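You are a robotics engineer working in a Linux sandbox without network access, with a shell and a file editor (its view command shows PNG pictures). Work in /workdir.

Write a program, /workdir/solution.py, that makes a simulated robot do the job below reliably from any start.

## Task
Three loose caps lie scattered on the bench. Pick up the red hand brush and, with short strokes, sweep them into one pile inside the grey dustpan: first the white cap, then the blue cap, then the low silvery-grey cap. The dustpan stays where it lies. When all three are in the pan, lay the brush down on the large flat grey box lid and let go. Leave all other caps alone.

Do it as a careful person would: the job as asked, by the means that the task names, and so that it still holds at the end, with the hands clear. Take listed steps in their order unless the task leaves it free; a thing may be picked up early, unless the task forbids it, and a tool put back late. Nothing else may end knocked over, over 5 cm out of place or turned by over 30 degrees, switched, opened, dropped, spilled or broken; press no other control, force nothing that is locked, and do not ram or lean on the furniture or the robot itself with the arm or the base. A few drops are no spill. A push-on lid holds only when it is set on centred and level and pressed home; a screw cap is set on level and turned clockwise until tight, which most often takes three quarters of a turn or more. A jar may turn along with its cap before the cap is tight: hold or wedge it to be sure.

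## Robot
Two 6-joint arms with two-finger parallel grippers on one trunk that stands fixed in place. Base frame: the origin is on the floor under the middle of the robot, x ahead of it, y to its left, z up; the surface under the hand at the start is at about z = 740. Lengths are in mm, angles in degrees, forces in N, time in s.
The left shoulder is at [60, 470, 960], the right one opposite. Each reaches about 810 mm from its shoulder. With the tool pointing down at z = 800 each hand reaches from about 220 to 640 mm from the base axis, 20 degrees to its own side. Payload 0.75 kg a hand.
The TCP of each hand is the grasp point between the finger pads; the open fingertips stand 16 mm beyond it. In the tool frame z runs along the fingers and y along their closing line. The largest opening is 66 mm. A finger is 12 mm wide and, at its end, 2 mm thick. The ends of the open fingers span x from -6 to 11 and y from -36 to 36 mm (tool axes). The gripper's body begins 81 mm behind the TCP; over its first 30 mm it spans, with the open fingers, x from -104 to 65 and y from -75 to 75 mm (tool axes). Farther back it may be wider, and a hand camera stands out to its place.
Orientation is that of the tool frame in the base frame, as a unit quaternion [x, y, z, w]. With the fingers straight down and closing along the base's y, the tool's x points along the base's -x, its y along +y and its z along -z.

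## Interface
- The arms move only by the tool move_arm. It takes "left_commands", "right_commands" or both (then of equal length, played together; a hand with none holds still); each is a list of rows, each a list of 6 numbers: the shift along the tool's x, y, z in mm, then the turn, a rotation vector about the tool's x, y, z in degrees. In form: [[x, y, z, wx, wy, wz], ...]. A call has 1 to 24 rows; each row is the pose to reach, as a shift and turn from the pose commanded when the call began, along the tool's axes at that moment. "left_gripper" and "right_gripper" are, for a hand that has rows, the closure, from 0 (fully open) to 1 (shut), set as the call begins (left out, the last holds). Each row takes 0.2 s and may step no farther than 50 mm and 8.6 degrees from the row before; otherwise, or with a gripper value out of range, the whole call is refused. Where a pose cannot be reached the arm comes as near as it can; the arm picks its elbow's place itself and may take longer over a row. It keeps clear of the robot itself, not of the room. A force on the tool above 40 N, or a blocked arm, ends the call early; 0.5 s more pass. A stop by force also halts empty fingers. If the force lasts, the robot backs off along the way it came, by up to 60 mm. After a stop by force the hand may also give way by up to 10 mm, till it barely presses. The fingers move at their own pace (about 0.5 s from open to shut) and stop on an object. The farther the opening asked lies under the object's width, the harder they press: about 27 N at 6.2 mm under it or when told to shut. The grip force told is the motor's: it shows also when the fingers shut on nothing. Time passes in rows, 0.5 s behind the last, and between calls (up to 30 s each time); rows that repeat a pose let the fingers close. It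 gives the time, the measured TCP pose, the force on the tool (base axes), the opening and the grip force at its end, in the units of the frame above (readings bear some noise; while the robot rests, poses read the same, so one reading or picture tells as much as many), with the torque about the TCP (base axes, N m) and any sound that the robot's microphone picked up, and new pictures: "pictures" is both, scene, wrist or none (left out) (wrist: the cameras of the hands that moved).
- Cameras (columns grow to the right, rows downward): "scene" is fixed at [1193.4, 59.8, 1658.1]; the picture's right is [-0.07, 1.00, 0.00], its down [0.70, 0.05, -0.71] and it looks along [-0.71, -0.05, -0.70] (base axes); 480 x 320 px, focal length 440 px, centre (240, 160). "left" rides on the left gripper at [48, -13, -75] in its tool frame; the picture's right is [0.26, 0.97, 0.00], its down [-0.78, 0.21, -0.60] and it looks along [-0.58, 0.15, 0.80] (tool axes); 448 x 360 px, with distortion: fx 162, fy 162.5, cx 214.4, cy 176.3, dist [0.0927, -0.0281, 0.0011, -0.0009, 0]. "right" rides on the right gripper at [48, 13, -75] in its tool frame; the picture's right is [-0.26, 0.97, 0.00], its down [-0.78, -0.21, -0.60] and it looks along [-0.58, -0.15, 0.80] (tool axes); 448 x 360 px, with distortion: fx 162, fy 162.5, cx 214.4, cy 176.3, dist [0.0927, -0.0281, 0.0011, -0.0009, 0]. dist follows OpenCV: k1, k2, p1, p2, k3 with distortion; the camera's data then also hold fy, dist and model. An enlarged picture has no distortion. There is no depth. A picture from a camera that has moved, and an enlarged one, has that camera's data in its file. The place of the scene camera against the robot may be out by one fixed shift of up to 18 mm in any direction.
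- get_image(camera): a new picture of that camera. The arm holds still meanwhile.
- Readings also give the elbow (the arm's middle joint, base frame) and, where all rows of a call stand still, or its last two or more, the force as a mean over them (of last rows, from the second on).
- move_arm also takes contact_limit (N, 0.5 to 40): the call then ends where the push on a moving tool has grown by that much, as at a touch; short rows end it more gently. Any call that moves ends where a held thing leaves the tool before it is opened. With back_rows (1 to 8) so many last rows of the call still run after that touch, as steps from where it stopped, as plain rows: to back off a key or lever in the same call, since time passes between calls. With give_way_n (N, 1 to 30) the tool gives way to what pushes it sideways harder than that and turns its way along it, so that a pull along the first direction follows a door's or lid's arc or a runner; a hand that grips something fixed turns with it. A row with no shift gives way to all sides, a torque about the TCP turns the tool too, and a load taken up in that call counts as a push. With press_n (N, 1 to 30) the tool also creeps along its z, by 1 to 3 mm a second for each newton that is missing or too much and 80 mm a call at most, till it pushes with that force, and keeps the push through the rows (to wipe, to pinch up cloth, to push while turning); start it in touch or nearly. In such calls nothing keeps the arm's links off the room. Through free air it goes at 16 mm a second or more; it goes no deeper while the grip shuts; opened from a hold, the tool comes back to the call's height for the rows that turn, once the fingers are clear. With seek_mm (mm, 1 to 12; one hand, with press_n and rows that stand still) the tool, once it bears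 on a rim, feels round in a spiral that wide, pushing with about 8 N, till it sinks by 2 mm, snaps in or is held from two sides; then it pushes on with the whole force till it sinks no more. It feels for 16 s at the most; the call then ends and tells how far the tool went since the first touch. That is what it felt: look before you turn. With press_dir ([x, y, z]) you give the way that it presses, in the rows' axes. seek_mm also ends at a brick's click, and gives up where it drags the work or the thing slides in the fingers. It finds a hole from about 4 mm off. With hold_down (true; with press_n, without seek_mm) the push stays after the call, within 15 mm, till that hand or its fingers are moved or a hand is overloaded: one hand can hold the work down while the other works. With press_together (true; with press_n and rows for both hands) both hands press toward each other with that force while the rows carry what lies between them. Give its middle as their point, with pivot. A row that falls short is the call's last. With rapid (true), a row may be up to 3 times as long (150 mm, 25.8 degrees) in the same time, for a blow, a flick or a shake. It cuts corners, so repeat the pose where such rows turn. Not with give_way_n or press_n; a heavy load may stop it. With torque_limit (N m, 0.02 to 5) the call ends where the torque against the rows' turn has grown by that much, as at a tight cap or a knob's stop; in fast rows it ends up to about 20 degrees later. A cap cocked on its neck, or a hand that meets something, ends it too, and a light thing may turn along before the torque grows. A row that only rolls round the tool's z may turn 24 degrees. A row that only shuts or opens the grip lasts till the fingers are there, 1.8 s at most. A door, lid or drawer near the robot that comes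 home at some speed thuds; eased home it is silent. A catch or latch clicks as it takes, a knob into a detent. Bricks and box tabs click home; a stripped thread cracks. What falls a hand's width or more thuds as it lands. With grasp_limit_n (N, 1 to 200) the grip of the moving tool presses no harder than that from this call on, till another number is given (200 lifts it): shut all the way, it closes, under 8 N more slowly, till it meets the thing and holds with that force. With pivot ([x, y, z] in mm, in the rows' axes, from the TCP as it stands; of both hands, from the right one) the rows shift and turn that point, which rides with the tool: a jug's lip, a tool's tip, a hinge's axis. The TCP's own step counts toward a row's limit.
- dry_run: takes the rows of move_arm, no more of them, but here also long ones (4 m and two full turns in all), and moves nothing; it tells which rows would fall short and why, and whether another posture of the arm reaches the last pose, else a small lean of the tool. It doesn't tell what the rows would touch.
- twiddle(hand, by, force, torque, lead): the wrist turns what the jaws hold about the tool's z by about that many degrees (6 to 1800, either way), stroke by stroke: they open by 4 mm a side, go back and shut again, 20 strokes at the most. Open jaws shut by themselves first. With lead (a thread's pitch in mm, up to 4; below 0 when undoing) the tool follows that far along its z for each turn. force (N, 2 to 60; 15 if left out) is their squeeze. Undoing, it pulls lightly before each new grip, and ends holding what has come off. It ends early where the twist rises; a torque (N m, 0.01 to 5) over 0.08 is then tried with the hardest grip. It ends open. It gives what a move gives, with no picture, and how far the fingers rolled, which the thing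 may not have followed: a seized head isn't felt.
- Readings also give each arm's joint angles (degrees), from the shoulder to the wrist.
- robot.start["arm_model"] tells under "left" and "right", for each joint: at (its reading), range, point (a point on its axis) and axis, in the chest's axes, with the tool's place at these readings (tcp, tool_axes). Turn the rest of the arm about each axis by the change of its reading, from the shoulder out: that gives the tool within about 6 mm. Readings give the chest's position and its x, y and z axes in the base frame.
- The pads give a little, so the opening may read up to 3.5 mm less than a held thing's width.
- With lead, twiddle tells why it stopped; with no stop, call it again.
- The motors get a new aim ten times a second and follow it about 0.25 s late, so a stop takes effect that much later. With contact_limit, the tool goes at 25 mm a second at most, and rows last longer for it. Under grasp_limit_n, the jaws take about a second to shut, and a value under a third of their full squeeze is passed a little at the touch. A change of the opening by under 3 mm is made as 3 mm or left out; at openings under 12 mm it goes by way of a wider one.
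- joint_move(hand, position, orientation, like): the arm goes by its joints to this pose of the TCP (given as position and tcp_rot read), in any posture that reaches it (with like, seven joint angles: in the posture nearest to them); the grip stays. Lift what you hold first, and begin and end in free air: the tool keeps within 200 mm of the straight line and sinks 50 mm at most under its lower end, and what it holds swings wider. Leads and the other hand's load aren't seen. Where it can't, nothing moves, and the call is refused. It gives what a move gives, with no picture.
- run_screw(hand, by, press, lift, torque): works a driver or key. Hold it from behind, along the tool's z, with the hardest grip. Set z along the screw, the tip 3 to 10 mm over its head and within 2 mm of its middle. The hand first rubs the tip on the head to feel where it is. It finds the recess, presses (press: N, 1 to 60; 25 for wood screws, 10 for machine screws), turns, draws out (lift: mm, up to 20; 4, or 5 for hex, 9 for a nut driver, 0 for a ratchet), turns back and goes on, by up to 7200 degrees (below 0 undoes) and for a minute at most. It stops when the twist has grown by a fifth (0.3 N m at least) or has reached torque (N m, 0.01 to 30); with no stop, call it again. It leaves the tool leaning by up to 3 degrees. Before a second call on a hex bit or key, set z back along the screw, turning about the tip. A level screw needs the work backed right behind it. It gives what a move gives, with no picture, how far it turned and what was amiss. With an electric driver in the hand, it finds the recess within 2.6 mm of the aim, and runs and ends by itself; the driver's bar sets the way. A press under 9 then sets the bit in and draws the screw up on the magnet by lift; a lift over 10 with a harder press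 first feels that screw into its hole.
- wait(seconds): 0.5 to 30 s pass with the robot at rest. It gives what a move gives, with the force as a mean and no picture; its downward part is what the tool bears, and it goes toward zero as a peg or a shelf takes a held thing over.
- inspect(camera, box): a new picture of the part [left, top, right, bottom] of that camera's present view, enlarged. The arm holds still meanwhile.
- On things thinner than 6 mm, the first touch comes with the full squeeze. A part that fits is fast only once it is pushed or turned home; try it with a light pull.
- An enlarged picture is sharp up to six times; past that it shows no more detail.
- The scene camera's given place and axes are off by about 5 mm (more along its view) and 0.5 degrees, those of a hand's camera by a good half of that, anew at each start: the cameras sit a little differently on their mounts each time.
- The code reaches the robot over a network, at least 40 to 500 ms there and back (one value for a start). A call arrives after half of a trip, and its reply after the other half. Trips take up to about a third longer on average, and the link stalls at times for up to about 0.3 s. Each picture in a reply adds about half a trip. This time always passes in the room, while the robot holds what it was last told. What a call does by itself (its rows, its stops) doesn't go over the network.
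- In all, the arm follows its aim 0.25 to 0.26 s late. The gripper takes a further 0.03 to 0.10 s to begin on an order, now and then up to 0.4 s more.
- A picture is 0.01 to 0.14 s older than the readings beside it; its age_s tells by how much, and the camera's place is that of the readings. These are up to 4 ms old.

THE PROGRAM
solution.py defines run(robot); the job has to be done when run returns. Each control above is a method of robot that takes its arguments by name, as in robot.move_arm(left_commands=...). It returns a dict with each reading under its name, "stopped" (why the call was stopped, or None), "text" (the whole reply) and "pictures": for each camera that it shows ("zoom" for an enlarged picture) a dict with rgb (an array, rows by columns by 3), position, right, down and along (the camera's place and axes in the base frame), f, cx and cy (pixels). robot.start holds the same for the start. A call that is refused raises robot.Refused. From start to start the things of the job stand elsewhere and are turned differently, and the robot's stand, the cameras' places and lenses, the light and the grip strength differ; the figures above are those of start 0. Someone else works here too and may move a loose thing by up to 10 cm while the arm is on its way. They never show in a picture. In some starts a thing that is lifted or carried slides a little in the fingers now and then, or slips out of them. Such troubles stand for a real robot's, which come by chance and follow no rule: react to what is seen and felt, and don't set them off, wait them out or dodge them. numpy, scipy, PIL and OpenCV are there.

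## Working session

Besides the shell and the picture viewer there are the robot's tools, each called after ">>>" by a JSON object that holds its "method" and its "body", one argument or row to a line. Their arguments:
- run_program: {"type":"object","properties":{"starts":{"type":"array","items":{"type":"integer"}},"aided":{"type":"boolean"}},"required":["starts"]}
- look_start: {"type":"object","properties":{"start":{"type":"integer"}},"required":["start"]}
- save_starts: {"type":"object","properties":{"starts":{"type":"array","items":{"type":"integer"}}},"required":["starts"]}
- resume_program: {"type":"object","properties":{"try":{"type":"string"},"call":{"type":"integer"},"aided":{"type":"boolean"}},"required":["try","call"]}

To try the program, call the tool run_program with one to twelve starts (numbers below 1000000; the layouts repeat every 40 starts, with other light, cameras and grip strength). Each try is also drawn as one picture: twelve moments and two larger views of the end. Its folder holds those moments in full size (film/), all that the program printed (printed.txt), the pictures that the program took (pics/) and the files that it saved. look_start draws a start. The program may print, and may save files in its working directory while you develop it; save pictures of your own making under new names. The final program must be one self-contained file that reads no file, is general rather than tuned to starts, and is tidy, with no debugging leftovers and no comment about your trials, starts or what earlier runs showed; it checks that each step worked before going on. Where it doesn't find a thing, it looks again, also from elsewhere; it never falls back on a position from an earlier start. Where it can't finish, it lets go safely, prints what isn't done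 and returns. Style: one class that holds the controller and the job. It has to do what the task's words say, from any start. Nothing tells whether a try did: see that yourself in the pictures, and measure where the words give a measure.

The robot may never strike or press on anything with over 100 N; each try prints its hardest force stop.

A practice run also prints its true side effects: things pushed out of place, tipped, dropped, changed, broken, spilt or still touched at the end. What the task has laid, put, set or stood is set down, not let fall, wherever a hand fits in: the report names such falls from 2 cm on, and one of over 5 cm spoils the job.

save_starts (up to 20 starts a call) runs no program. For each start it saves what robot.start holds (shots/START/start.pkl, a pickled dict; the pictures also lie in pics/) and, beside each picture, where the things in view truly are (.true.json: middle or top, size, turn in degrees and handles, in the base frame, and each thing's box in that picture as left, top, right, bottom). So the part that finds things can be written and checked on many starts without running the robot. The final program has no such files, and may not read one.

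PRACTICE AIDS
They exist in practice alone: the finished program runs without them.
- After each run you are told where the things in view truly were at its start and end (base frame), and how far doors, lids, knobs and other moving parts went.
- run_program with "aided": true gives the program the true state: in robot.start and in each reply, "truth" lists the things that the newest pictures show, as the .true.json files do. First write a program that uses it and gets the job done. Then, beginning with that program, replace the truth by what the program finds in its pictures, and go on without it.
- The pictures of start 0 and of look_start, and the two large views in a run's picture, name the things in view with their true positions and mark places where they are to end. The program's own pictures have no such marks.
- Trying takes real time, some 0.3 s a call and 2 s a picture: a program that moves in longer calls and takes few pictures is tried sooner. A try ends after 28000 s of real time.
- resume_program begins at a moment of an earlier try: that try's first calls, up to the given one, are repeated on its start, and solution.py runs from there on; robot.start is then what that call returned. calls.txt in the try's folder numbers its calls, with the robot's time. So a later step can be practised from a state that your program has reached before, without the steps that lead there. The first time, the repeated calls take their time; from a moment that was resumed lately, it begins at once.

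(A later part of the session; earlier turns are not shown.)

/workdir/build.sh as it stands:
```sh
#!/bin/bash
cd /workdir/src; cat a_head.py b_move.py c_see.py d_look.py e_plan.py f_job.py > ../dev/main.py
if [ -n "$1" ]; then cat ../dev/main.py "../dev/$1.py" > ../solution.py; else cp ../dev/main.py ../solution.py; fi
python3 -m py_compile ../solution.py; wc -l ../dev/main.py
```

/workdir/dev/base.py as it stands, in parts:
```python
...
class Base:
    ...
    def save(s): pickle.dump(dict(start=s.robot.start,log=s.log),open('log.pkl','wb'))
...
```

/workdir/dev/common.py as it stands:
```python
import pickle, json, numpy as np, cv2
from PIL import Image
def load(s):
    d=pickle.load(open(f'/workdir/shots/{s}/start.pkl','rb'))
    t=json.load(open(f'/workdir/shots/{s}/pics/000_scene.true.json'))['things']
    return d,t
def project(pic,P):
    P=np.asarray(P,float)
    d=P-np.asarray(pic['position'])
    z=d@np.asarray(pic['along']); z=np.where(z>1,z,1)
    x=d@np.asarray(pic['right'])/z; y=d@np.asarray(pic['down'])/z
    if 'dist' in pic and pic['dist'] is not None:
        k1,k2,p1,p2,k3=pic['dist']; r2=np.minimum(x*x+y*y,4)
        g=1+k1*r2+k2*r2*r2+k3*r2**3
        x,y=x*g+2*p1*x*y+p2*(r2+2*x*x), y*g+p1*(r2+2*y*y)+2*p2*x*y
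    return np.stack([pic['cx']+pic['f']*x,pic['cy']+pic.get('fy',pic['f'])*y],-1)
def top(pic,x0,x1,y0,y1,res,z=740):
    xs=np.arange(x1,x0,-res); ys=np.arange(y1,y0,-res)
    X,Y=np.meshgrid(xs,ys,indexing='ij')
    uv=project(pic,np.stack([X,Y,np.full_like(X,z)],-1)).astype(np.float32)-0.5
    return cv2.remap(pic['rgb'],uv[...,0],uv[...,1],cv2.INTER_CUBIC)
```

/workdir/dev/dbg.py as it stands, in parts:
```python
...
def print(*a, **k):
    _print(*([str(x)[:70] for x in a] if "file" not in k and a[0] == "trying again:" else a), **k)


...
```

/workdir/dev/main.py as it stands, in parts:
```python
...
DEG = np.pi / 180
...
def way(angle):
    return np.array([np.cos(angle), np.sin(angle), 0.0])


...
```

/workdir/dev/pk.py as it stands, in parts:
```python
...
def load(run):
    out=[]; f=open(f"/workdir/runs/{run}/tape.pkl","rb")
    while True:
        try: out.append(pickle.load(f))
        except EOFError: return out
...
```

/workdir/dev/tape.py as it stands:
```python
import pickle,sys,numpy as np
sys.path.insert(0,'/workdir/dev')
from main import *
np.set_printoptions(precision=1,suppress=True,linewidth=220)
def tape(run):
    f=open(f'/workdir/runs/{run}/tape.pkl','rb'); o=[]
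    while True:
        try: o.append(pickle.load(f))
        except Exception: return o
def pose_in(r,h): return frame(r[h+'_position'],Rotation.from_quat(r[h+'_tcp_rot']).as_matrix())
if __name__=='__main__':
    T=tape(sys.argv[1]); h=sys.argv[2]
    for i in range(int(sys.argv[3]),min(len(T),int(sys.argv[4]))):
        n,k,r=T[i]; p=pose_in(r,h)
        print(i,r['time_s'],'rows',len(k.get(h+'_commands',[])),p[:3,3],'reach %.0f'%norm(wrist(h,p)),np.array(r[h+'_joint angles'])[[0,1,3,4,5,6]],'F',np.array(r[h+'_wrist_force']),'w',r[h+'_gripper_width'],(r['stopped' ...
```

>>> {"method": "run_program", "body": {
  "starts": [1036,1037,1038,1039,1040,1041,1042,1043,1044,1045,1046,1047]
}}

```text
start 1036: the program ran to its end; ended at 473 s after 153 calls; force stops 0; side effects: none; picture: runs/101_start1036/film.png
truly, at the start (base frame, mm): hand brush middle [288.0, -445.0, 779.0], turned 103.0 degrees; ribbed cap middle [600.0, -70.0, 753.0], turned -57.0 degrees; dustpan middle [463.0, 285.0, 772.0], turned -175.0 degrees; ribbed cap middle [340.0, -50.0, 753.0], turned 121.0 degrees; short-shot cap middle [247.0, 55.0, 748.0], turned -6.0 degrees; packing box lid middle [513.0, -355.0, 749.0], turned -80.0 degrees; mould cleaner spray button middle [800.0, -245.0, 929.0], slid to -0.0 (shut 0.0, open 3.0)
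truly, at the end (base frame, mm): hand brush middle [509.0, -352.0, 797.0], turned 114.0 degrees; ribbed cap middle [432.0, 261.0, 757.0], turned -19.0 degrees; dustpan middle [467.0, 285.0, 772.0], turned -175.0 degrees; ribbed cap middle [407.0, 205.0, 757.0], turned 102.0 degrees; short-shot cap middle [376.0, 252.0, 753.0], turned 5.0 degrees; packing box lid middle [513.0, -355.0, 749.0], turned -80.0 degrees; marker pen middle [440.0, -700.0, 749.0], turned -70.0 degrees; sponge middle [540.0, -690.0, 756.0]
truly, parts that move: mould cleaner spray button slides from 0 (shut) to 3 (open) mm: -0 at the start, -0 to -0 on the way, -0 at the end; mould release spray button slides from 0 (shut) to 3 (open) mm: -0 at the start, -0 to -0 on the way, -0 at the end

start 1037: the program ran to its end; ended at 833 s after 264 calls; force stops 0; side effects: none; picture: runs/101_start1037/film.png
truly, at the start (base frame, mm): hand brush middle [289.0, -409.0, 779.0], turned 80.0 degrees; ribbed cap middle [619.0, -124.0, 753.0], turned -173.0 degrees; dustpan middle [526.0, 182.0, 772.0], turned 44.0 degrees; ribbed cap middle [402.0, -101.0, 753.0], turned -125.0 degrees; short-shot cap middle [263.0, -11.0, 748.0], turned -112.0 degrees; packing box lid middle [548.0, -408.0, 749.0], turned -90.0 degrees; left bench drawer middle [333.0, 50.0, 616.0], slid to 0.0 (shut 0.0, open 360.0)
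truly, at the end (base frame, mm): hand brush middle [546.0, -405.0, 797.0], turned 105.0 degrees; ribbed cap middle [538.0, 200.0, 757.0], turned 179.0 degrees; dustpan middle [526.0, 181.0, 772.0], turned 44.0 degrees; ribbed cap middle [600.0, 193.0, 757.0], turned -147.0 degrees; short-shot cap middle [574.0, 244.0, 753.0], turned 133.0 degrees; packing box lid middle [548.0, -408.0, 749.0], turned -90.0 degrees; marker pen middle [490.0, -750.0, 749.0], turned -70.0 degrees
truly, parts that move: left bench drawer slides from 0 (shut) to 360 (open) mm: 0 at the start, 0 to 0 on the way, 0 at the end; mould cleaner spray button slides from 0 (shut) to 3 (open) mm: -0 at the start, -0 to -0 on the way, -0 at the end; right bench drawer slides from 0 (shut) to 360 (open) mm: 0 at the start, 0 to 0 on the way, 0 at the end; mould release spray button slides from 0 (shut) to 3 (open) mm: -0 at the start, -0 to -0 on the way, -0 at the end; rust guard spray button slides from 0 (shut) to 3 (open) mm: -0 at the start, -0 to -0 on the way, -0 at the end

start 1038: the program ran to its end; ended at 392 s after 134 calls; force stops 0; side effects: none; picture: runs/101_start1038/film.png
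truly, at the start (base frame, mm): hand brush middle [315.0, -217.0, 779.0], turned -52.0 degrees; ribbed cap middle [598.0, -36.0, 753.0], turned -87.0 degrees; dustpan middle [508.0, 309.0, 772.0], turned -64.0 degrees; ribbed cap middle [400.0, 60.0, 753.0], turned -90.0 degrees; short-shot cap middle [233.0, 136.0, 748.0], turned -96.0 degrees; packing box lid middle [590.0, -240.0, 749.0], turned -90.0 degrees
truly, at the end (base frame, mm): hand brush middle [589.0, -241.0, 797.0], turned 105.0 degrees; ribbed cap middle [514.0, 281.0, 757.0], turned -71.0 degrees; dustpan middle [508.0, 309.0, 772.0], turned -64.0 degrees; ribbed cap middle [497.0, 226.0, 757.0], turned -90.0 degrees; short-shot cap middle [555.0, 233.0, 753.0], turned -94.0 degrees; packing box lid middle [590.0, -240.0, 749.0], turned -90.0 degrees; marker pen middle [490.0, -600.0, 749.0], turned -70.0 degrees; sponge middle [590.0, -590.0, 756.0]
truly, parts that move: right bench drawer slides from 0 (shut) to 360 (open) mm: 0 at the start, 0 to 0 on the way, 0 at the end; mould cleaner spray button slides from 0 (shut) to 3 (open) mm: -0 at the start, -0 to -0 on the way, -0 at the end; mould release spray button slides from 0 (shut) to 3 (open) mm: -0 at the start, -0 to -0 on the way, -0 at the end; rust guard spray button slides from 0 (shut) to 3 (open) mm: -0 at the start, -0 to -0 on the way, -0 at the end

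start 1039: the program ran to its end; ended at 722 s after 225 calls; force stops 0; side effects: none; picture: runs/101_start1039/film.png
truly, at the start (base frame, mm): hand brush middle [283.0, -339.0, 779.0], turned 105.0 degrees; ribbed cap middle [604.0, 107.0, 753.0], turned -159.0 degrees; dustpan middle [547.0, 378.0, 772.0], turned 120.0 degrees; ribbed cap middle [350.0, 60.0, 753.0], turned -90.0 degrees; short-shot cap middle [261.0, 147.0, 748.0], turned -160.0 degrees; packing box lid middle [540.0, -240.0, 749.0], turned -90.0 degrees
truly, at the end (base frame, mm): hand brush middle [541.0, -235.0, 797.0], turned 106.0 degrees; ribbed cap middle [521.0, 393.0, 757.0], turned 158.0 degrees; dustpan middle [547.0, 378.0, 772.0], turned 120.0 degrees; ribbed cap middle [508.0, 448.0, 757.0], turned -60.0 degrees; short-shot cap middle [465.0, 411.0, 752.0], turned -151.0 degrees; packing box lid middle [540.0, -240.0, 749.0], turned -90.0 degrees; marker pen middle [440.0, -600.0, 749.0], turned -70.0 degrees; sponge middle [540.0, -590.0, 756.0]
truly, parts that move: mould release spray button slides from 0 (shut) to 3 (open) mm: -0 at the start, -0 to -0 on the way, -0 at the end; mould cleaner spray button slides from 0 (shut) to 3 (open) mm: -0 at the start, -0 to -0 on the way, -0 at the end
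trying again: a pose was out of reach
trying again: a pose was out of reach

start 1040: the program ran to its end; ended at 344 s after 119 calls; force stops 0; side effects: none; picture: runs/101_start1040/film.png
truly, at the start (base frame, mm): hand brush middle [349.0, -351.0, 779.0], turned -46.0 degrees; ribbed cap middle [607.0, -54.0, 753.0], turned -121.0 degrees; dustpan middle [494.0, 318.0, 772.0], turned -87.0 degrees; ribbed cap middle [436.0, -46.0, 753.0], turned 19.0 degrees; short-shot cap middle [331.0, 56.0, 748.0], turned 116.0 degrees; packing box lid middle [620.0, -324.0, 749.0], turned 85.0 degrees
truly, at the end (base frame, mm): hand brush middle [619.0, -314.0, 797.0], turned 100.0 degrees; ribbed cap middle [489.0, 289.0, 757.0], turned -125.0 degrees; dustpan middle [495.0, 322.0, 772.0], turned -88.0 degrees; ribbed cap middle [506.0, 235.0, 757.0], turned 17.0 degrees; short-shot cap middle [449.0, 226.0, 753.0], turned 113.0 degrees; packing box lid middle [620.0, -324.0, 749.0], turned 85.0 degrees; marker pen middle [540.0, -700.0, 749.0], turned -70.0 degrees
truly, parts that move: right bench drawer slides from 0 (shut) to 360 (open) mm: 0 at the start, 0 to 0 on the way, 0 at the end; left bench drawer slides from 0 (shut) to 360 (open) mm: 0 at the start, 0 to 0 on the way, 0 at the end; mould cleaner spray button slides from 0 (shut) to 3 (open) mm: -0 at the start, -0 to -0 on the way, -0 at the end; rust guard spray button slides from 0 (shut) to 3 (open) mm: -0 at the start, -0 to -0 on the way, -0 at the end; power off button slides from 0 (shut) to 3 (open) mm: -0 at the start, -0 to -0 on the way, -0 at the end

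start 1041: the program ran to its end; ended at 1042 s after 369 calls; force stops 0; side effects: none; picture: runs/101_start1041/film.png
truly, at the start (base frame, mm): hand brush middle [344.0, -335.0, 779.0], turned 6.0 degrees; ribbed cap middle [593.0, -17.0, 753.0], turned -41.0 degrees; dustpan middle [631.0, 334.0, 772.0], turned 136.0 degrees; ribbed cap middle [430.0, -25.0, 753.0], turned 61.0 degrees; short-shot cap middle [343.0, 98.0, 748.0], turned 144.0 degrees; packing box lid middle [640.0, -290.0, 749.0], turned -90.0 degrees; left bench drawer middle [383.0, 150.0, 616.0], slid to 0.0 (shut 0.0, open 360.0)
truly, at the end (base frame, mm): hand brush middle [635.0, -293.0, 797.0], turned -120.0 degrees; ribbed cap middle [621.0, 349.0, 757.0], turned -38.0 degrees; dustpan middle [638.0, 329.0, 772.0], turned 136.0 degrees; ribbed cap middle [565.0, 360.0, 757.0], turned 49.0 degrees; short-shot cap middle [593.0, 410.0, 753.0], turned -166.0 degrees; packing box lid middle [640.0, -290.0, 749.0], turned -90.0 degrees; marker pen middle [540.0, -650.0, 749.0], turned -70.0 degrees
truly, parts that move: left bench drawer slides from 0 (shut) to 360 (open) mm: 0 at the start, 0 to 0 on the way, 0 at the end; right bench drawer slides from 0 (shut) to 360 (open) mm: 0 at the start, 0 to 0 on the way, 0 at the end; mould cleaner spray button slides from 0 (shut) to 3 (open) mm: -0 at the start, -0 to -0 on the way, -0 at the end; mould release spray button slides from 0 (shut) to 3 (open) mm: -0 at the start, -0 to -0 on the way, -0 at the end

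start 1042: the program ran to its end; ended at 994 s after 325 calls; force stops 0; side effects: none; picture: runs/101_start1042/film.png
truly, at the start (base frame, mm): hand brush middle [279.0, -293.0, 779.0], turned 63.0 degrees; ribbed cap middle [568.0, -47.0, 753.0], turned 175.0 degrees; dustpan middle [627.0, 219.0, 772.0], turned 151.0 degrees; ribbed cap middle [390.0, -55.0, 753.0], turned -3.0 degrees; short-shot cap middle [231.0, 39.0, 748.0], turned -165.0 degrees; packing box lid middle [555.0, -273.0, 749.0], turned -88.0 degrees
truly, at the end (base frame, mm): hand brush middle [544.0, -266.0, 797.0], turned 107.0 degrees; ribbed cap middle [608.0, 236.0, 757.0], turned -171.0 degrees; dustpan middle [629.0, 218.0, 772.0], turned 151.0 degrees; ribbed cap middle [556.0, 212.0, 757.0], turned 6.0 degrees; short-shot cap middle [555.0, 268.0, 753.0], turned -179.0 degrees; packing box lid middle [555.0, -273.0, 749.0], turned -88.0 degrees; marker pen middle [490.0, -700.0, 749.0], turned -70.0 degrees
truly, parts that move: right bench drawer slides from 0 (shut) to 360 (open) mm: 0 at the start, 0 to 0 on the way, 0 at the end; mould cleaner spray button slides from 0 (shut) to 3 (open) mm: -0 at the start, -0 to -0 on the way, -0 at the end; left bench drawer slides from 0 (shut) to 360 (open) mm: 0 at the start, 0 to 0 on the way, 0 at the end; mould release spray button slides from 0 (shut) to 3 (open) mm: -0 at the start, -0 to -0 on the way, -0 at the end
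trying again: the brush left the hand
trying again: the brush isn't where it was
trying again: the brush left the hand

start 1043: the program ran to its end; ended at 371 s after 140 calls; force stops 0; side effects: none; picture: runs/101_start1043/film.png
truly, at the start (base frame, mm): hand brush middle [240.0, -185.0, 779.0], turned -80.0 degrees; ribbed cap middle [566.0, -104.0, 753.0], turned 4.0 degrees; dustpan middle [425.0, 294.0, 772.0], turned -91.0 degrees; ribbed cap middle [337.0, -46.0, 753.0], turned 156.0 degrees; short-shot cap middle [269.0, 49.0, 748.0], turned -76.0 degrees; packing box lid middle [540.0, -340.0, 749.0], turned -90.0 degrees
truly, at the end (base frame, mm): hand brush middle [536.0, -336.0, 797.0], turned 105.0 degrees; ribbed cap middle [424.0, 263.0, 757.0], turned -26.0 degrees; dustpan middle [425.0, 294.0, 772.0], turned -91.0 degrees; ribbed cap middle [472.0, 224.0, 757.0], turned 142.0 degrees; short-shot cap middle [419.0, 202.0, 753.0], turned -71.0 degrees; packing box lid middle [540.0, -340.0, 749.0], turned -90.0 degrees; marker pen middle [440.0, -700.0, 749.0], turned -70.0 degrees; sponge middle [540.0, -690.0, 756.0]
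truly, parts that move: mould cleaner spray button slides from 0 (shut) to 3 (open) mm: -0 at the start, -0 to -0 on the way, -0 at the end; mould release spray button slides from 0 (shut) to 3 (open) mm: -0 at the start, -0 to -0 on the way, -0 at the end; rust guard spray button slides from 0 (shut) to 3 (open) mm: -0 at the start, -0 to -0 on the way, -0 at the end

start 1044: the program ran to its end; ended at 1095 s after 313 calls; force stops 13, the hardest at 40 N; side effects: none; picture: runs/101_start1044/film.png
truly, at the start (base frame, mm): hand brush middle [379.0, -182.0, 779.0], turned 100.0 degrees; ribbed cap middle [526.0, -41.0, 753.0], turned 153.0 degrees; dustpan middle [573.0, 293.0, 772.0], turned 62.0 degrees; ribbed cap middle [400.0, 10.0, 753.0], turned -90.0 degrees; short-shot cap middle [264.0, 94.0, 748.0], turned 130.0 degrees; packing box lid middle [567.0, -292.0, 749.0], turned 87.0 degrees
truly, at the end (base frame, mm): hand brush middle [570.0, -285.0, 797.0], turned 103.0 degrees; ribbed cap middle [584.0, 310.0, 757.0], turned 114.0 degrees; dustpan middle [572.0, 293.0, 772.0], turned 62.0 degrees; ribbed cap middle [650.0, 318.0, 757.0], turned -68.0 degrees; short-shot cap middle [611.0, 361.0, 753.0], turned 95.0 degrees; packing box lid middle [567.0, -292.0, 749.0], turned 87.0 degrees; marker pen middle [490.0, -650.0, 749.0], turned -70.0 degrees; sponge middle [590.0, -640.0, 756.0]
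truly, parts that move: right bench drawer slides from 0 (shut) to 360 (open) mm: 0 at the start, 0 to 0 on the way, 0 at the end; mould cleaner spray button slides from 0 (shut) to 3 (open) mm: -0 at the start, -0 to -0 on the way, -0 at the end; mould release spray button slides from 0 (shut) to 3 (open) mm: -0 at the start, -0 to -0 on the way, -0 at the end; rust guard spray button slides from 0 (shut) to 3 (open) mm: -0 at the start, -0 to -0 on the way, -0 at the end
trying again: stopped in row 12 (left hand): the force on the tool passed its limit at 40 N (the readings are from after the stop); the commanded pose is now the measured one
trying again: stopped in row 12 (left hand): the force on the tool passed its limit at 40 N (the readings are from after the stop); the commanded pose is now the measured one
trying again: stopped in row 13 (left hand): the force on the tool passed its limit at 40 N (the readings are from after the stop); the commanded pose is now the measured one
trying again: stopped in row 12 (left hand): the force on the tool passed its limit at 40 N (the readings are from after the stop); the commanded pose is now the measured one
trying again: stopped in row 14 (left hand): the force on the tool passed its limit at 40 N (the readings are from after the stop); the commanded pose is now the measured one
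trying again: stopped in row 4 (left hand): the force on the tool passed its limit at 40 N (the readings are from after the stop); the commanded pose is now the measured one
trying again: stopped in row 4 (left hand): the force on the tool passed its limit at 40 N (the readings are from after the stop); the commanded pose is now the measured one
trying again: stopped in row 3 (left hand): the force on the tool passed its limit at 40 N (the readings are from after the stop); the commanded pose is now the measured one
trying again: stopped in row 5 (left hand): the force on the tool passed its limit at 40 N (the readings are from after the stop); the commanded pose is now the measured one
trying again: stopped in row 3 (left hand): the force on the tool passed its limit at 40 N (the readings are from after the stop); the commanded pose is now the measured one
trying again: stopped in row 4 (left hand): the force on the tool passed its limit at 40 N (the readings are from after the stop); the commanded pose is now the measured one
trying again: stopped in row 12 (left hand): the force on the tool passed its limit at 40 N (the readings are from after the stop); the commanded pose is now the measured one
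trying again: stopped in row 15 (left hand): the force on the tool passed its limit at 40 N (the readings are from after the stop); the commanded pose is now the measured one

start 1045: the program ran to its end; ended at 907 s after 289 calls; force stops 0; side effects: none; picture: runs/101_start1045/film.png
truly, at the start (base frame, mm): hand brush middle [254.0, -257.0, 779.0], turned -87.0 degrees; ribbed cap middle [623.0, -106.0, 753.0], turned 93.0 degrees; dustpan middle [584.0, 315.0, 772.0], turned -33.0 degrees; ribbed cap middle [411.0, 12.0, 753.0], turned 108.0 degrees; short-shot cap middle [247.0, 86.0, 748.0], turned 105.0 degrees; packing box lid middle [480.0, -322.0, 749.0], turned 162.0 degrees; left bench drawer middle [333.0, 150.0, 616.0], slid to 0.0 (shut 0.0, open 360.0)
truly, at the end (base frame, mm): hand brush middle [479.0, -322.0, 797.0], turned 177.0 degrees; ribbed cap middle [613.0, 297.0, 757.0], turned 55.0 degrees; dustpan middle [583.0, 315.0, 772.0], turned -33.0 degrees; ribbed cap middle [656.0, 344.0, 757.0], turned 111.0 degrees; short-shot cap middle [671.0, 289.0, 753.0], turned 82.0 degrees; packing box lid middle [480.0, -322.0, 749.0], turned 162.0 degrees; marker pen middle [490.0, -650.0, 749.0], turned -70.0 degrees; sponge middle [590.0, -640.0, 756.0]
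truly, parts that move: left bench drawer slides from 0 (shut) to 360 (open) mm: 0 at the start, 0 to 0 on the way, 0 at the end; right bench drawer slides from 0 (shut) to 360 (open) mm: 0 at the start, 0 to 0 on the way, 0 at the end; mould cleaner spray button slides from 0 (shut) to 3 (open) mm: -0 at the start, -0 to -0 on the way, -0 at the end; power off button slides from 0 (shut) to 3 (open) mm: -0 at the start, -0 to -0 on the way, -0 at the end; emergency stop button slides from 0 (shut) to 6 (open) mm: 0 at the start, 0 to 0 on the way, 0 at the end

start 1046: the program ran to its end; ended at 749 s after 224 calls; force stops 0; side effects: none; picture: runs/101_start1046/film.png
truly, at the start (base frame, mm): hand brush middle [322.0, -199.0, 779.0], turned 41.0 degrees; ribbed cap middle [607.0, 80.0, 753.0], turned -39.0 degrees; dustpan middle [538.0, 385.0, 772.0], turned -23.0 degrees; ribbed cap middle [462.0, 77.0, 753.0], turned -147.0 degrees; short-shot cap middle [256.0, 123.0, 748.0], turned -10.0 degrees; packing box lid middle [597.0, -276.0, 749.0], turned -81.0 degrees; left bench drawer middle [383.0, 200.0, 616.0], slid to 0.0 (shut 0.0, open 360.0)
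truly, at the end (base frame, mm): hand brush middle [597.0, -274.0, 797.0], turned 115.0 degrees; ribbed cap middle [556.0, 380.0, 757.0], turned 89.0 degrees; dustpan middle [534.0, 387.0, 772.0], turned -22.0 degrees; ribbed cap middle [555.0, 320.0, 757.0], turned -97.0 degrees; short-shot cap middle [609.0, 339.0, 753.0], turned 8.0 degrees; packing box lid middle [597.0, -276.0, 749.0], turned -81.0 degrees; marker pen middle [540.0, -600.0, 749.0], turned -70.0 degrees
truly, parts that move: left bench drawer slides from 0 (shut) to 360 (open) mm: 0 at the start, 0 to 0 on the way, 0 at the end; right bench drawer slides from 0 (shut) to 360 (open) mm: 0 at the start, 0 to 0 on the way, 0 at the end; mould cleaner spray button slides from 0 (shut) to 3 (open) mm: -0 at the start, -0 to -0 on the way, -0 at the end; mould release spray button slides from 0 (shut) to 3 (open) mm: -0 at the start, -0 to -0 on the way, -0 at the end

start 1047: the program ran to its end; ended at 597 s after 182 calls; force stops 0; side effects: none; picture: runs/101_start1047/film.png
truly, at the start (base frame, mm): hand brush middle [361.0, -276.0, 779.0], turned 88.0 degrees; ribbed cap middle [588.0, -30.0, 753.0], turned 134.0 degrees; dustpan middle [506.0, 302.0, 772.0], turned 2.0 degrees; ribbed cap middle [434.0, 5.0, 753.0], turned 8.0 degrees; short-shot cap middle [346.0, 107.0, 748.0], turned 101.0 degrees; packing box lid middle [603.0, -290.0, 749.0], turned 92.0 degrees; left bench drawer middle [383.0, 150.0, 616.0], slid to 0.0 (shut 0.0, open 360.0)
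truly, at the end (base frame, mm): hand brush middle [601.0, -290.0, 797.0], turned 108.0 degrees; ribbed cap middle [537.0, 302.0, 757.0], turned 86.0 degrees; dustpan middle [506.0, 302.0, 772.0], turned 2.0 degrees; ribbed cap middle [577.0, 239.0, 757.0], turned 6.0 degrees; short-shot cap middle [593.0, 294.0, 753.0], turned 98.0 degrees; packing box lid middle [603.0, -290.0, 749.0], turned 92.0 degrees; marker pen middle [540.0, -650.0, 749.0], turned -70.0 degrees
truly, parts that move: left bench drawer slides from 0 (shut) to 360 (open) mm: 0 at the start, 0 to 0 on the way, 0 at the end; right bench drawer slides from 0 (shut) to 360 (open) mm: 0 at the start, 0 to 0 on the way, 0 at the end; mould cleaner spray button slides from 0 (shut) to 3 (open) mm: -0 at the start, -0 to -0 on the way, -0 at the end
```

```bash
cd /workdir; ./build.sh dbg; cat dev/stopx.py | head -40
```

```text
1844 ../dev/main.py
from tape import *
import re
for run in sys.argv[1:]:
    T=tape(run); L=open(f'/workdir/runs/{run}/log.txt').read()
    for i,(n,k,r) in enumerate(T):
        if i and r['stopped'] and 'left_commands' in k and 'held thing' not in r['stopped']:
            before=L[:L.index(f'STOPPED {i} ')]; after=L[len(before):].split('\n')[1]
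            o=[]
            for rr in (T[i-1][2],r):
                p=pose_in(rr,'left'); q=inverse('left',p); tr=forward('left',q+rr['state'][:6]+FLEX*gravity('left',q))
                o+=[apply(tr@np.linalg.inv(GRIP['left']),(146,0,64)).round(),'r%.0f L%.1f'%(norm(wrist('left',p)),shoulder_load('left',p,GRIP['left'])),(q/DEG).round()[[1,2,4]]]
            print(run[-3:],i,r['stopped'][11:17],'of',len(k['left_commands']),*o,'F',np.round(r['left_wrist_force']),re.findall(r'door \d+',before)[-1],after.split('] ')[1][:12])
```

>>> {"method": "run_program", "body": {
  "starts": [1044,1004],
  "aided": true
}}

```text
start 1044: the program ran to its end; ended at 942 s after 272 calls; force stops 2, the hardest at 40 N; side effects: none; picture: runs/102_start1044/film.png
truly, at the start (base frame, mm): hand brush middle [379.0, -182.0, 779.0], turned 100.0 degrees; ribbed cap middle [526.0, -41.0, 753.0], turned 153.0 degrees; dustpan middle [573.0, 293.0, 772.0], turned 62.0 degrees; ribbed cap middle [400.0, 10.0, 753.0], turned -90.0 degrees; short-shot cap middle [264.0, 94.0, 748.0], turned 130.0 degrees; packing box lid middle [567.0, -292.0, 749.0], turned 87.0 degrees
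truly, at the end (base frame, mm): hand brush middle [570.0, -286.0, 797.0], turned 103.0 degrees; ribbed cap middle [580.0, 315.0, 757.0], turned 149.0 degrees; dustpan middle [570.0, 291.0, 772.0], turned 61.0 degrees; ribbed cap middle [641.0, 318.0, 757.0], turned -82.0 degrees; short-shot cap middle [610.0, 366.0, 753.0], turned 158.0 degrees; packing box lid middle [567.0, -292.0, 749.0], turned 87.0 degrees; marker pen middle [490.0, -650.0, 749.0], turned -70.0 degrees; sponge middle [590.0, -640.0, 756.0]
truly, parts that move: mould cleaner spray button slides from 0 (shut) to 3 (open) mm: -0 at the start, -0 to -0 on the way, -0 at the end; mould release spray button slides from 0 (shut) to 3 (open) mm: -0 at the start, -0 to -0 on the way, -0 at the end; rust guard spray button slides from 0 (shut) to 3 (open) mm: -0 at the start, -0 to -0 on the way, -0 at the end
trying again: stopped in row 12 (left hand): the force on the tool passed its limit 
trying again: stopped in row 12 (left hand): the force on the tool passed its limit 
calls 272 swept 3 laid True wall 693

start 1004: the program ran to its end; ended at 882 s after 271 calls; force stops 0; side effects: none; picture: runs/102_start1004/film.png
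truly, at the start (base frame, mm): hand brush middle [379.0, -182.0, 779.0], turned 100.0 degrees; ribbed cap middle [526.0, -41.0, 753.0], turned 153.0 degrees; dustpan middle [573.0, 293.0, 772.0], turned 62.0 degrees; ribbed cap middle [400.0, 10.0, 753.0], turned -90.0 degrees; short-shot cap middle [264.0, 94.0, 748.0], turned 130.0 degrees; packing box lid middle [567.0, -292.0, 749.0], turned 87.0 degrees; left bench drawer middle [333.0, 150.0, 616.0], slid to 0.0 (shut 0.0, open 360.0)
truly, at the end (base frame, mm): hand brush middle [567.0, -283.0, 776.0], turned 95.0 degrees; ribbed cap middle [584.0, 319.0, 757.0], turned 119.0 degrees; dustpan middle [572.0, 293.0, 772.0], turned 61.0 degrees; ribbed cap middle [646.0, 327.0, 757.0], turned -123.0 degrees; short-shot cap middle [609.0, 370.0, 753.0], turned 33.0 degrees; packing box lid middle [567.0, -292.0, 749.0], turned 87.0 degrees; marker pen middle [490.0, -650.0, 749.0], turned -70.0 degrees; sponge middle [590.0, -640.0, 756.0]
truly, parts that move: left bench drawer slides from 0 (shut) to 360 (open) mm: 0 at the start, 0 to 0 on the way, 0 at the end; right bench drawer slides from 0 (shut) to 360 (open) mm: 0 at the start, 0 to 0 on the way, 0 at the end; mould cleaner spray button slides from 0 (shut) to 3 (open) mm: -0 at the start, -0 to -0 on the way, -0 at the end; mould release spray button slides from 0 (shut) to 3 (open) mm: -0 at the start, -0 to -0 on the way, -0 at the end; rust guard spray button slides from 0 (shut) to 3 (open) mm: -0 at the start, -0 to -0 on the way, -0 at the end
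calls 271 swept 3 laid True wall 678
```

```bash
cd /workdir/dev; python3 stopx.py 102_start1044; grep -B4 -A3 STOPPED ../runs/102_start1044/log.txt | cut -c1-170; python3 - <<'EOF'
from tape import *
T=tape('102_start1044')
for i,(n,k,r) in enumerate(T):
    if i and r['stopped']:
        for j in (i-1,i,i+1):
            rr=T[j][2]; p=pose_in(rr,'left')
            b=[t for t in rr['truth'] if 'brush' in t['name']][0]
            tip=np.array(b['centre'])+142*way(b['yaw']*DEG)
            print(j,p[:3,3],np.array(rr['left_joint angles'])[[0,1,3,4,5,6]],'F',np.array(rr['left_wrist_force']),'brush',b['centre'],b['yaw'],b['tilt'],'tip',tip.round(),'rows',len(T[j][1].get('left_commands',[])))
        print(r['text'][:400])
EOF
```

```text
044 199 row 12 of 24 [872. 371. 898.] r594 L12.0 [50. 34. 69.] [881. 374. 782.] r589 L12.3 [59. 38. 60.] F [-36.   4.  -3.] door 953 sweep_stroke
044 204 row 12 of 24 [864. 364. 889.] r597 L12.0 [52. 31. 73.] [878. 369. 769.] r588 L12.3 [59. 39. 59.] F [-28.   4.  -1.] door 953 sweep_stroke
[197 728s] look left {'pan': True, 'bench': None, 'lid': None}
[197 728s] track_caps ['grey']
[197 728s] find_cap grey[822 380] e[ 3 -6] pan[663 436]/-120 e[10 -5]/-0.7 door 953 age 0 seat -1/6 w 21.4 OFF along 0 side 0
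[197 728s] next_stroke grey at [-30.1 165.8] dir 120 turn -120 L 105.0 hold [  1. 120.  25. -28.]  price 17.8
   STOPPED 199 stopped in row 12 (left hand): the force on the to
[199 735s] sweep_stroke raised stopped in row 12 (left hand): the force
[202 748s] look left {'pan': True, 'bench': None, 'lid': None}
[202 748s] track_caps ['grey']
[202 748s] find_cap grey[821 381] e[ 2 -5] pan[663 436]/-120 e[10 -5]/-0.7 door 953 age 0 seat -4/6 w 21.4
[202 748s] next_stroke grey at [-30.6 163.9] dir 120 turn -120 L 105.0 hold [  1. 120.  25. -28.]  price 19.5
   STOPPED 204 stopped in row 12 (left hand): the force on the to
[204 755s] sweep_stroke raised stopped in row 12 (left hand): the force
[207 768s] look left {'pan': True, 'bench': None, 'lid': None}
[207 768s] track_caps ['grey']
198 [701.8 324.5 964.1] [ 8.7 50.3 33.9 14.5 69.2 43.4] F [-33.9   4.1  -8.7] brush [732.0, 319.0, 931.0] 20.0 35 tip [865. 368. 931.] rows 7
199 [713.  332.  856.9] [ 7.3 58.7 37.6 18.  60.4 38.3] F [-35.5   4.3  -2.6] brush [741.0, 326.0, 823.0] 19.0 36 tip [875. 372. 823.] rows 24
200 [731.  465.  899.6] [  7.4  56.2  36.9 -27.5  62.3  97.8] F [ -0.3   0.7 -12. ] brush [754.0, 487.0, 881.0] 70.0 27 tip [803. 620. 881.] rows 24
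time_s: 734.9
left_position: [713.0, 332.0, 856.9]
left_tcp_rot: [-0.305, 0.919, -0.214, 0.127]
left_wrist_force: [-35.5, 4.3, -2.6]
left_moment: [-0.11, -0.22, 0.1]
left_gripper_width: 21.4
left_gripper_force: 32.0
left_joint angles: [7.3, 58.7, 0.0, 37.6, 18.0, 60.4, 38.3]
left_elbow: [344.8, 432.8, 1065.0]
right_position: [332.6, -537.4, 1110.1]
right_tcp_rot: [0.182, 0.983, 0.006, 0.028]
right
203 [695.6 323.9 963.6] [ 8.1 51.6 30.9 16.7 73.5 42.1] F [-35.2   3.7  -9.2] brush [726.0, 317.0, 933.0] 18.0 37 tip [861. 361. 933.] rows 8
204 [710.3 329.2 845.2] [ 7.5 59.2 38.6 18.5 59.6 37.3] F [-28.4   3.6  -1.4] brush [739.0, 323.0, 811.0] 20.0 35 tip [872. 372. 811.] rows 24
205 [733.2 460.8 894.3] [  7.6  56.8  36.6 -27.1  61.6  97.7] F [22.2 -2.1 -8. ] brush [757.0, 483.0, 877.0] 70.0 27 tip [806. 616. 877.] rows 24
time_s: 754.6
left_position: [710.3, 329.2, 845.2]
left_tcp_rot: [-0.3, 0.922, -0.213, 0.121]
left_wrist_force: [-28.4, 3.6, -1.4]
left_moment: [-0.04, -0.2, 0.03]
left_gripper_width: 21.4
left_gripper_force: 32.0
left_joint angles: [7.5, 59.2, 0.0, 38.6, 18.5, 59.6, 37.3]
left_elbow: [346.3, 432.0, 1061.9]
right_position: [332.6, -537.4, 1110.1]
right_tcp_rot: [0.182, 0.983, 0.006, 0.028]
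right_w
```

```bash
cd /workdir; ls shots | head -50 | tr '\n' ' '; python3 - <<'EOF'
import json,glob,numpy as np
from PIL import Image
ims=[]
for n in (10,31,33):
    f=glob.glob(f'/workdir/shots/{n}/pics/*scene.png')[0]
    t=json.load(open(f.replace('.png','.true.json')))
    t=t if isinstance(t,list) else t.get('things',t)
    print(n,[(x['name'],x.get('centre'),x.get('yaw')) for x in t if x['name'] in('dustpan','ribbed cap','short-shot cap')])
    ims.append(Image.open(f).convert('RGB').crop((140,40,420,260)).resize((560,440),Image.LANCZOS))
o=Image.new('RGB',(1680,440))
for i,m in enumerate(ims): o.paste(m,(560*i,0))
o.save('/workdir/pics/z.png')
EOF
cat dev/l10.py | head -40; cat dev/offline.py | head -40
```

```text
0 1 10 11 12 13 14 15 16 17 18 19 2 20 21 22 23 24 25 26 27 28 29 3 30 31 32 33 34 35 36 37 38 39 4 5 6 7 8 9 10 [('ribbed cap', [593.0, 33.0, 753.0], -36.0), ('dustpan', [640.0, 319.0, 772.0], 59.0), ('ribbed cap', [450.0, 10.0, 753.0], -90.0), ('short-shot cap', [345.0, 107.0, 748.0], 154.0)]
31 [('ribbed cap', [636.0, -111.0, 753.0], -86.0), ('dustpan', [576.0, 268.0, 772.0], 78.0), ('ribbed cap', [400.0, -40.0, 753.0], -90.0), ('short-shot cap', [225.0, 39.0, 748.0], -10.0)]
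33 [('ribbed cap', [615.0, 75.0, 753.0], 154.0), ('dustpan', [619.0, 378.0, 772.0], 85.0), ('ribbed cap', [430.0, 73.0, 753.0], 129.0), ('short-shot cap', [397.0, 164.0, 748.0], -162.0)]
from offline import *
n=int(sys.argv[1]); s=setup(n); s.holder='left'; s.grip=GRIP['left']
land=s.terrain(['white']); r=s.chart('white',land); pan=s.pose_of('pan')
print('pan frame values; rows depth, cols side')
js=range(95+0,95+22)
print('     ',' '.join(f'{(j-95)*10:4d}' for j in js))
for i in range(95-12,95+14):
    w=apply(pan,[((i-95)*10,(j-95)*10,0) for j in js]); cr=s.cap_room(land,w*[1,1,0]+[0,0,BENCH],0)
    print(f'{(i-95)*10:5d}',' '.join((f'{r.values[i,j]:4.0f}' if r.values[i,j]<900 else ('   x' if c>0 else '   .')) for j,c in zip(js,cr)))
for loc in ((40,165),(0,160),(-30,140),(-40,110),(-40,90)):
    w=apply(pan,[(*loc,0)]); print(loc,w[0,:2],'dist',from_shoulder('left',w),'edge',s.edge_room(w))
    for turn in range(-180,180,30):
        room=s.brush_room(land,w,s.state[SLOT['pan']][3]+turn*DEG,26)[:,0]; h=room.argmax()
        print('   ',turn,round(float(room[h]),1),(HOLDS[h]/[1,1,DEG,DEG]).round(1),end=';')
    print()
import sys,time,pickle; sys.path.insert(0,'/workdir/dev')
from main import *
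from common import load
from plantest import LEFT,FRONT
np.set_printoptions(precision=1,suppress=True,linewidth=200)
def truth(tr):
    g=lambda k:[t for t in tr if t['name']==k]; o={}
    r=sorted(g('ribbed cap'),key=lambda c:-c['centre'][0])+g('short-shot cap')
    for n,c in zip(CAPS,r): o[n]=np.array([*c['centre'][:2],0])
    p=g('dustpan')[0]; a=p['yaw']*DEG; o['pan']=np.array([*(p['centre'][:2]+171.5*way(a)[:2]),a+np.pi])
    for n,k in(('lid','packing box lid'),('brush','hand brush')): p=g(k)[0]; o[n]=np.array([*p['centre'][:2],p['yaw']*DEG])
    return o
def setup(n):
    d,t=load(n); s=Sweeper(Record(start=d)); tr=truth(t); tr['bench']=np.array([min(FRONT[n],tr['grey'][0]-16),LEFT[n],0])
    for k,v in tr.items(): s.state[SLOT[k]]=[*v[:2],BENCH,v[2],0,0]; s.found.add(k)
    for h in SIDE: s.view_of(h)
    return s
def simulate(n,noise=3,show=False):
    s=setup(n); rng=np.random.default_rng(n); o=f'{n:2d}'; t=time.time()
    for name in CAPS:
        k=0; first=None
        try:
            while k<40:
                st=s.next_stroke(name)
                if st is None: break
                if first is None: first=st.price
                L=st.length
                if st.mounts: L=st.gap+FLICK_TO/np.cos(st.direction-s.state[SLOT['pan']][3]) if st.gap<LIP_GAP+10 else st.gap-LIP_GAP
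                if show: print(name,s.spot_of(name)[:2],local(s.pose_of('pan'),s.spot_of(name))[:2],'turn %d L %d'%(wrap(st.direction-s.state[SLOT['pan']][3])/DEG,L),st.hold/[1,1,DEG,DEG],st.mounts,round(st.price,1))
                s.state[SLOT[name]][:3]+=L*way(st.direction)+np.r_[rng.normal(0,noise,2),0]; k+=1
        except RuntimeError as e: o+=f' | {name} FAIL after {k}'; break
        s.swept.append(name); o+=f' | {k:2d} ({first:3.0f}) {local(s.pose_of("pan"),s.spot_of(name))[:2].round()}'
    print(o,f'{time.time()-t:.0f}s',flush=True)
if __name__=='__main__':
    for n in sys.argv[1:]: simulate(int(n.strip('v')),show='v' in n)
```

View /workdir/pics/z.png

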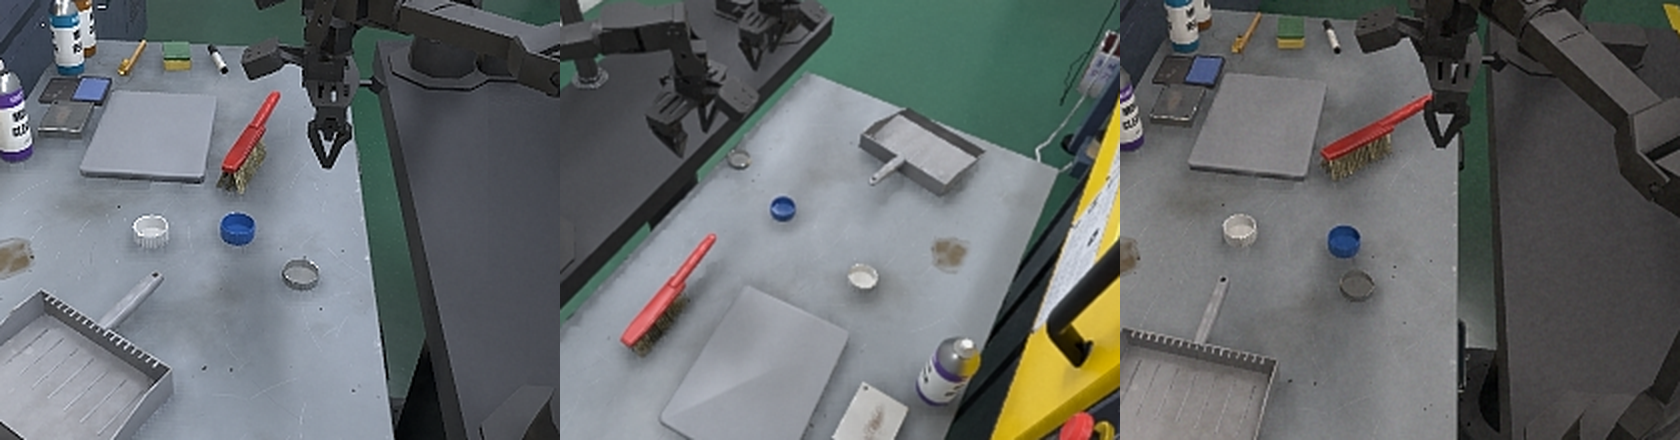

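```bash
cd /workdir/runs; n=0; for d in 07[6-9]_* 08[0-8]_* 09[0-9]_* 101_*; do n=$((n+1)); if grep -q "left the hand\|held thing" $d/printed.txt 2>/dev/null; then echo "$d: $(grep -c 'left the hand\|held thing' $d/printed.txt) $(grep 'stopping' $d/printed.txt | cut -c1-70) $(ls $d/tape.pkl 2>/dev/null | wc -l)"; fi; done; echo total $n; echo; for d in 07[6-9]_* 08[0-8]_* 09[0-9]_* 101_*; do s=${d##*start}; m=$((s%40)); if [ $m != 10 -a $m != 31 -a $m != 33 ] && grep -q stopping $d/printed.txt; then echo "$d L$m $(grep stopping $d/printed.txt | cut -c1-70)"; fi; done; cat ../dev/landings.py | head -30
```

```text
076_start506: 1  1
076_start509: 2  1
077_start515: 1  1
077_start522: 1  1
077_start523: 2  1
078_start525: 1  1
078_start529: 1 stopping: the white cap isn't to be seen; not done: the white cap isn' 1
078_start531: 2  1
082_start592: 2  1
084_start672: 1  1
084_start717: 2 stopping: the grey cap isn't to be seen; not done: the grey cap isn't  1
088_start743: 2  1
088_start757: 1 stopping: no hand reaches the brush; not done: the grey cap isn't in t 1
091_start1016: 1  0
091_start1019: 1 stopping: no hand reaches the brush; not done: the white cap isn't in  0
092_start1030: 1 stopping: too many tries; not done: the blue cap isn't in the pan, the 0
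099_start1025: 1  1
101_start1042: 2  0
total 161

076_start504 L24 stopping: the white cap isn't to be seen; not done: the white cap isn'
077_start519 L39 stopping: the brush can't take the white cap to the pan's mouth; not d
078_start529 L9 stopping: the white cap isn't to be seen; not done: the white cap isn'
080_start552 L32 stopping: too many tries; not done: the blue cap isn't in the pan, the
080_start556 L36 stopping: the brush can't take the blue cap to the pan's mouth; not do
081_start564 L4 stopping: too many tries; not done: the white cap isn't in the pan, th
083_start724 L4 stopping: too many tries; not done: the blue cap isn't in the pan, the
084_start717 L37 stopping: the grey cap isn't to be seen; not done: the grey cap isn't 
088_start757 L37 stopping: no hand reaches the brush; not done: the grey cap isn't in t
091_start1019 L19 stopping: no hand reaches the brush; not done: the white cap isn't in 
092_start1025 L25 stopping: too many tries; not done: the brush isn't on the lid
092_start1030 L30 stopping: too many tries; not done: the blue cap isn't in the pan, the
093_start1025 L25 stopping: too many tries; not done: the brush isn't on the lid
098_start1025 L25 stopping: not found: lid; not done: the brush isn't on the lid
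098_start1030 L30 stopping: the white cap isn't to be seen; not done: the white cap isn'
from tape import *
import glob,os
rng=np.random.default_rng(0); out=[]
for d in sorted(glob.glob('/workdir/runs/08[0-8]_*')+glob.glob('/workdir/runs/07[6-8]_*')):
    if not os.path.exists(d+'/tape.pkl'): continue
    T=tape(os.path.basename(d)); idx=[i for i in range(1,len(T)) if T[i][2]['holder'] and T[i][2][T[i][2]['holder']+'_gripper_width']>15]
    if len(idx)<30: continue
    w=np.array([T[i][2]['time_s']-T[i-1][2]['time_s'] for i in idx]).clip(0,6)
    for i in rng.choice(idx,12,p=w/w.sum()):
        r=T[i][2]; b=pose_in(r,r['holder'])@np.linalg.inv(GRIP[r['holder']])
        out.append((os.path.basename(d),r['state'],r['holder'],b))
pickle.dump(out,open('landings.pkl','wb')); print(len(out))
```

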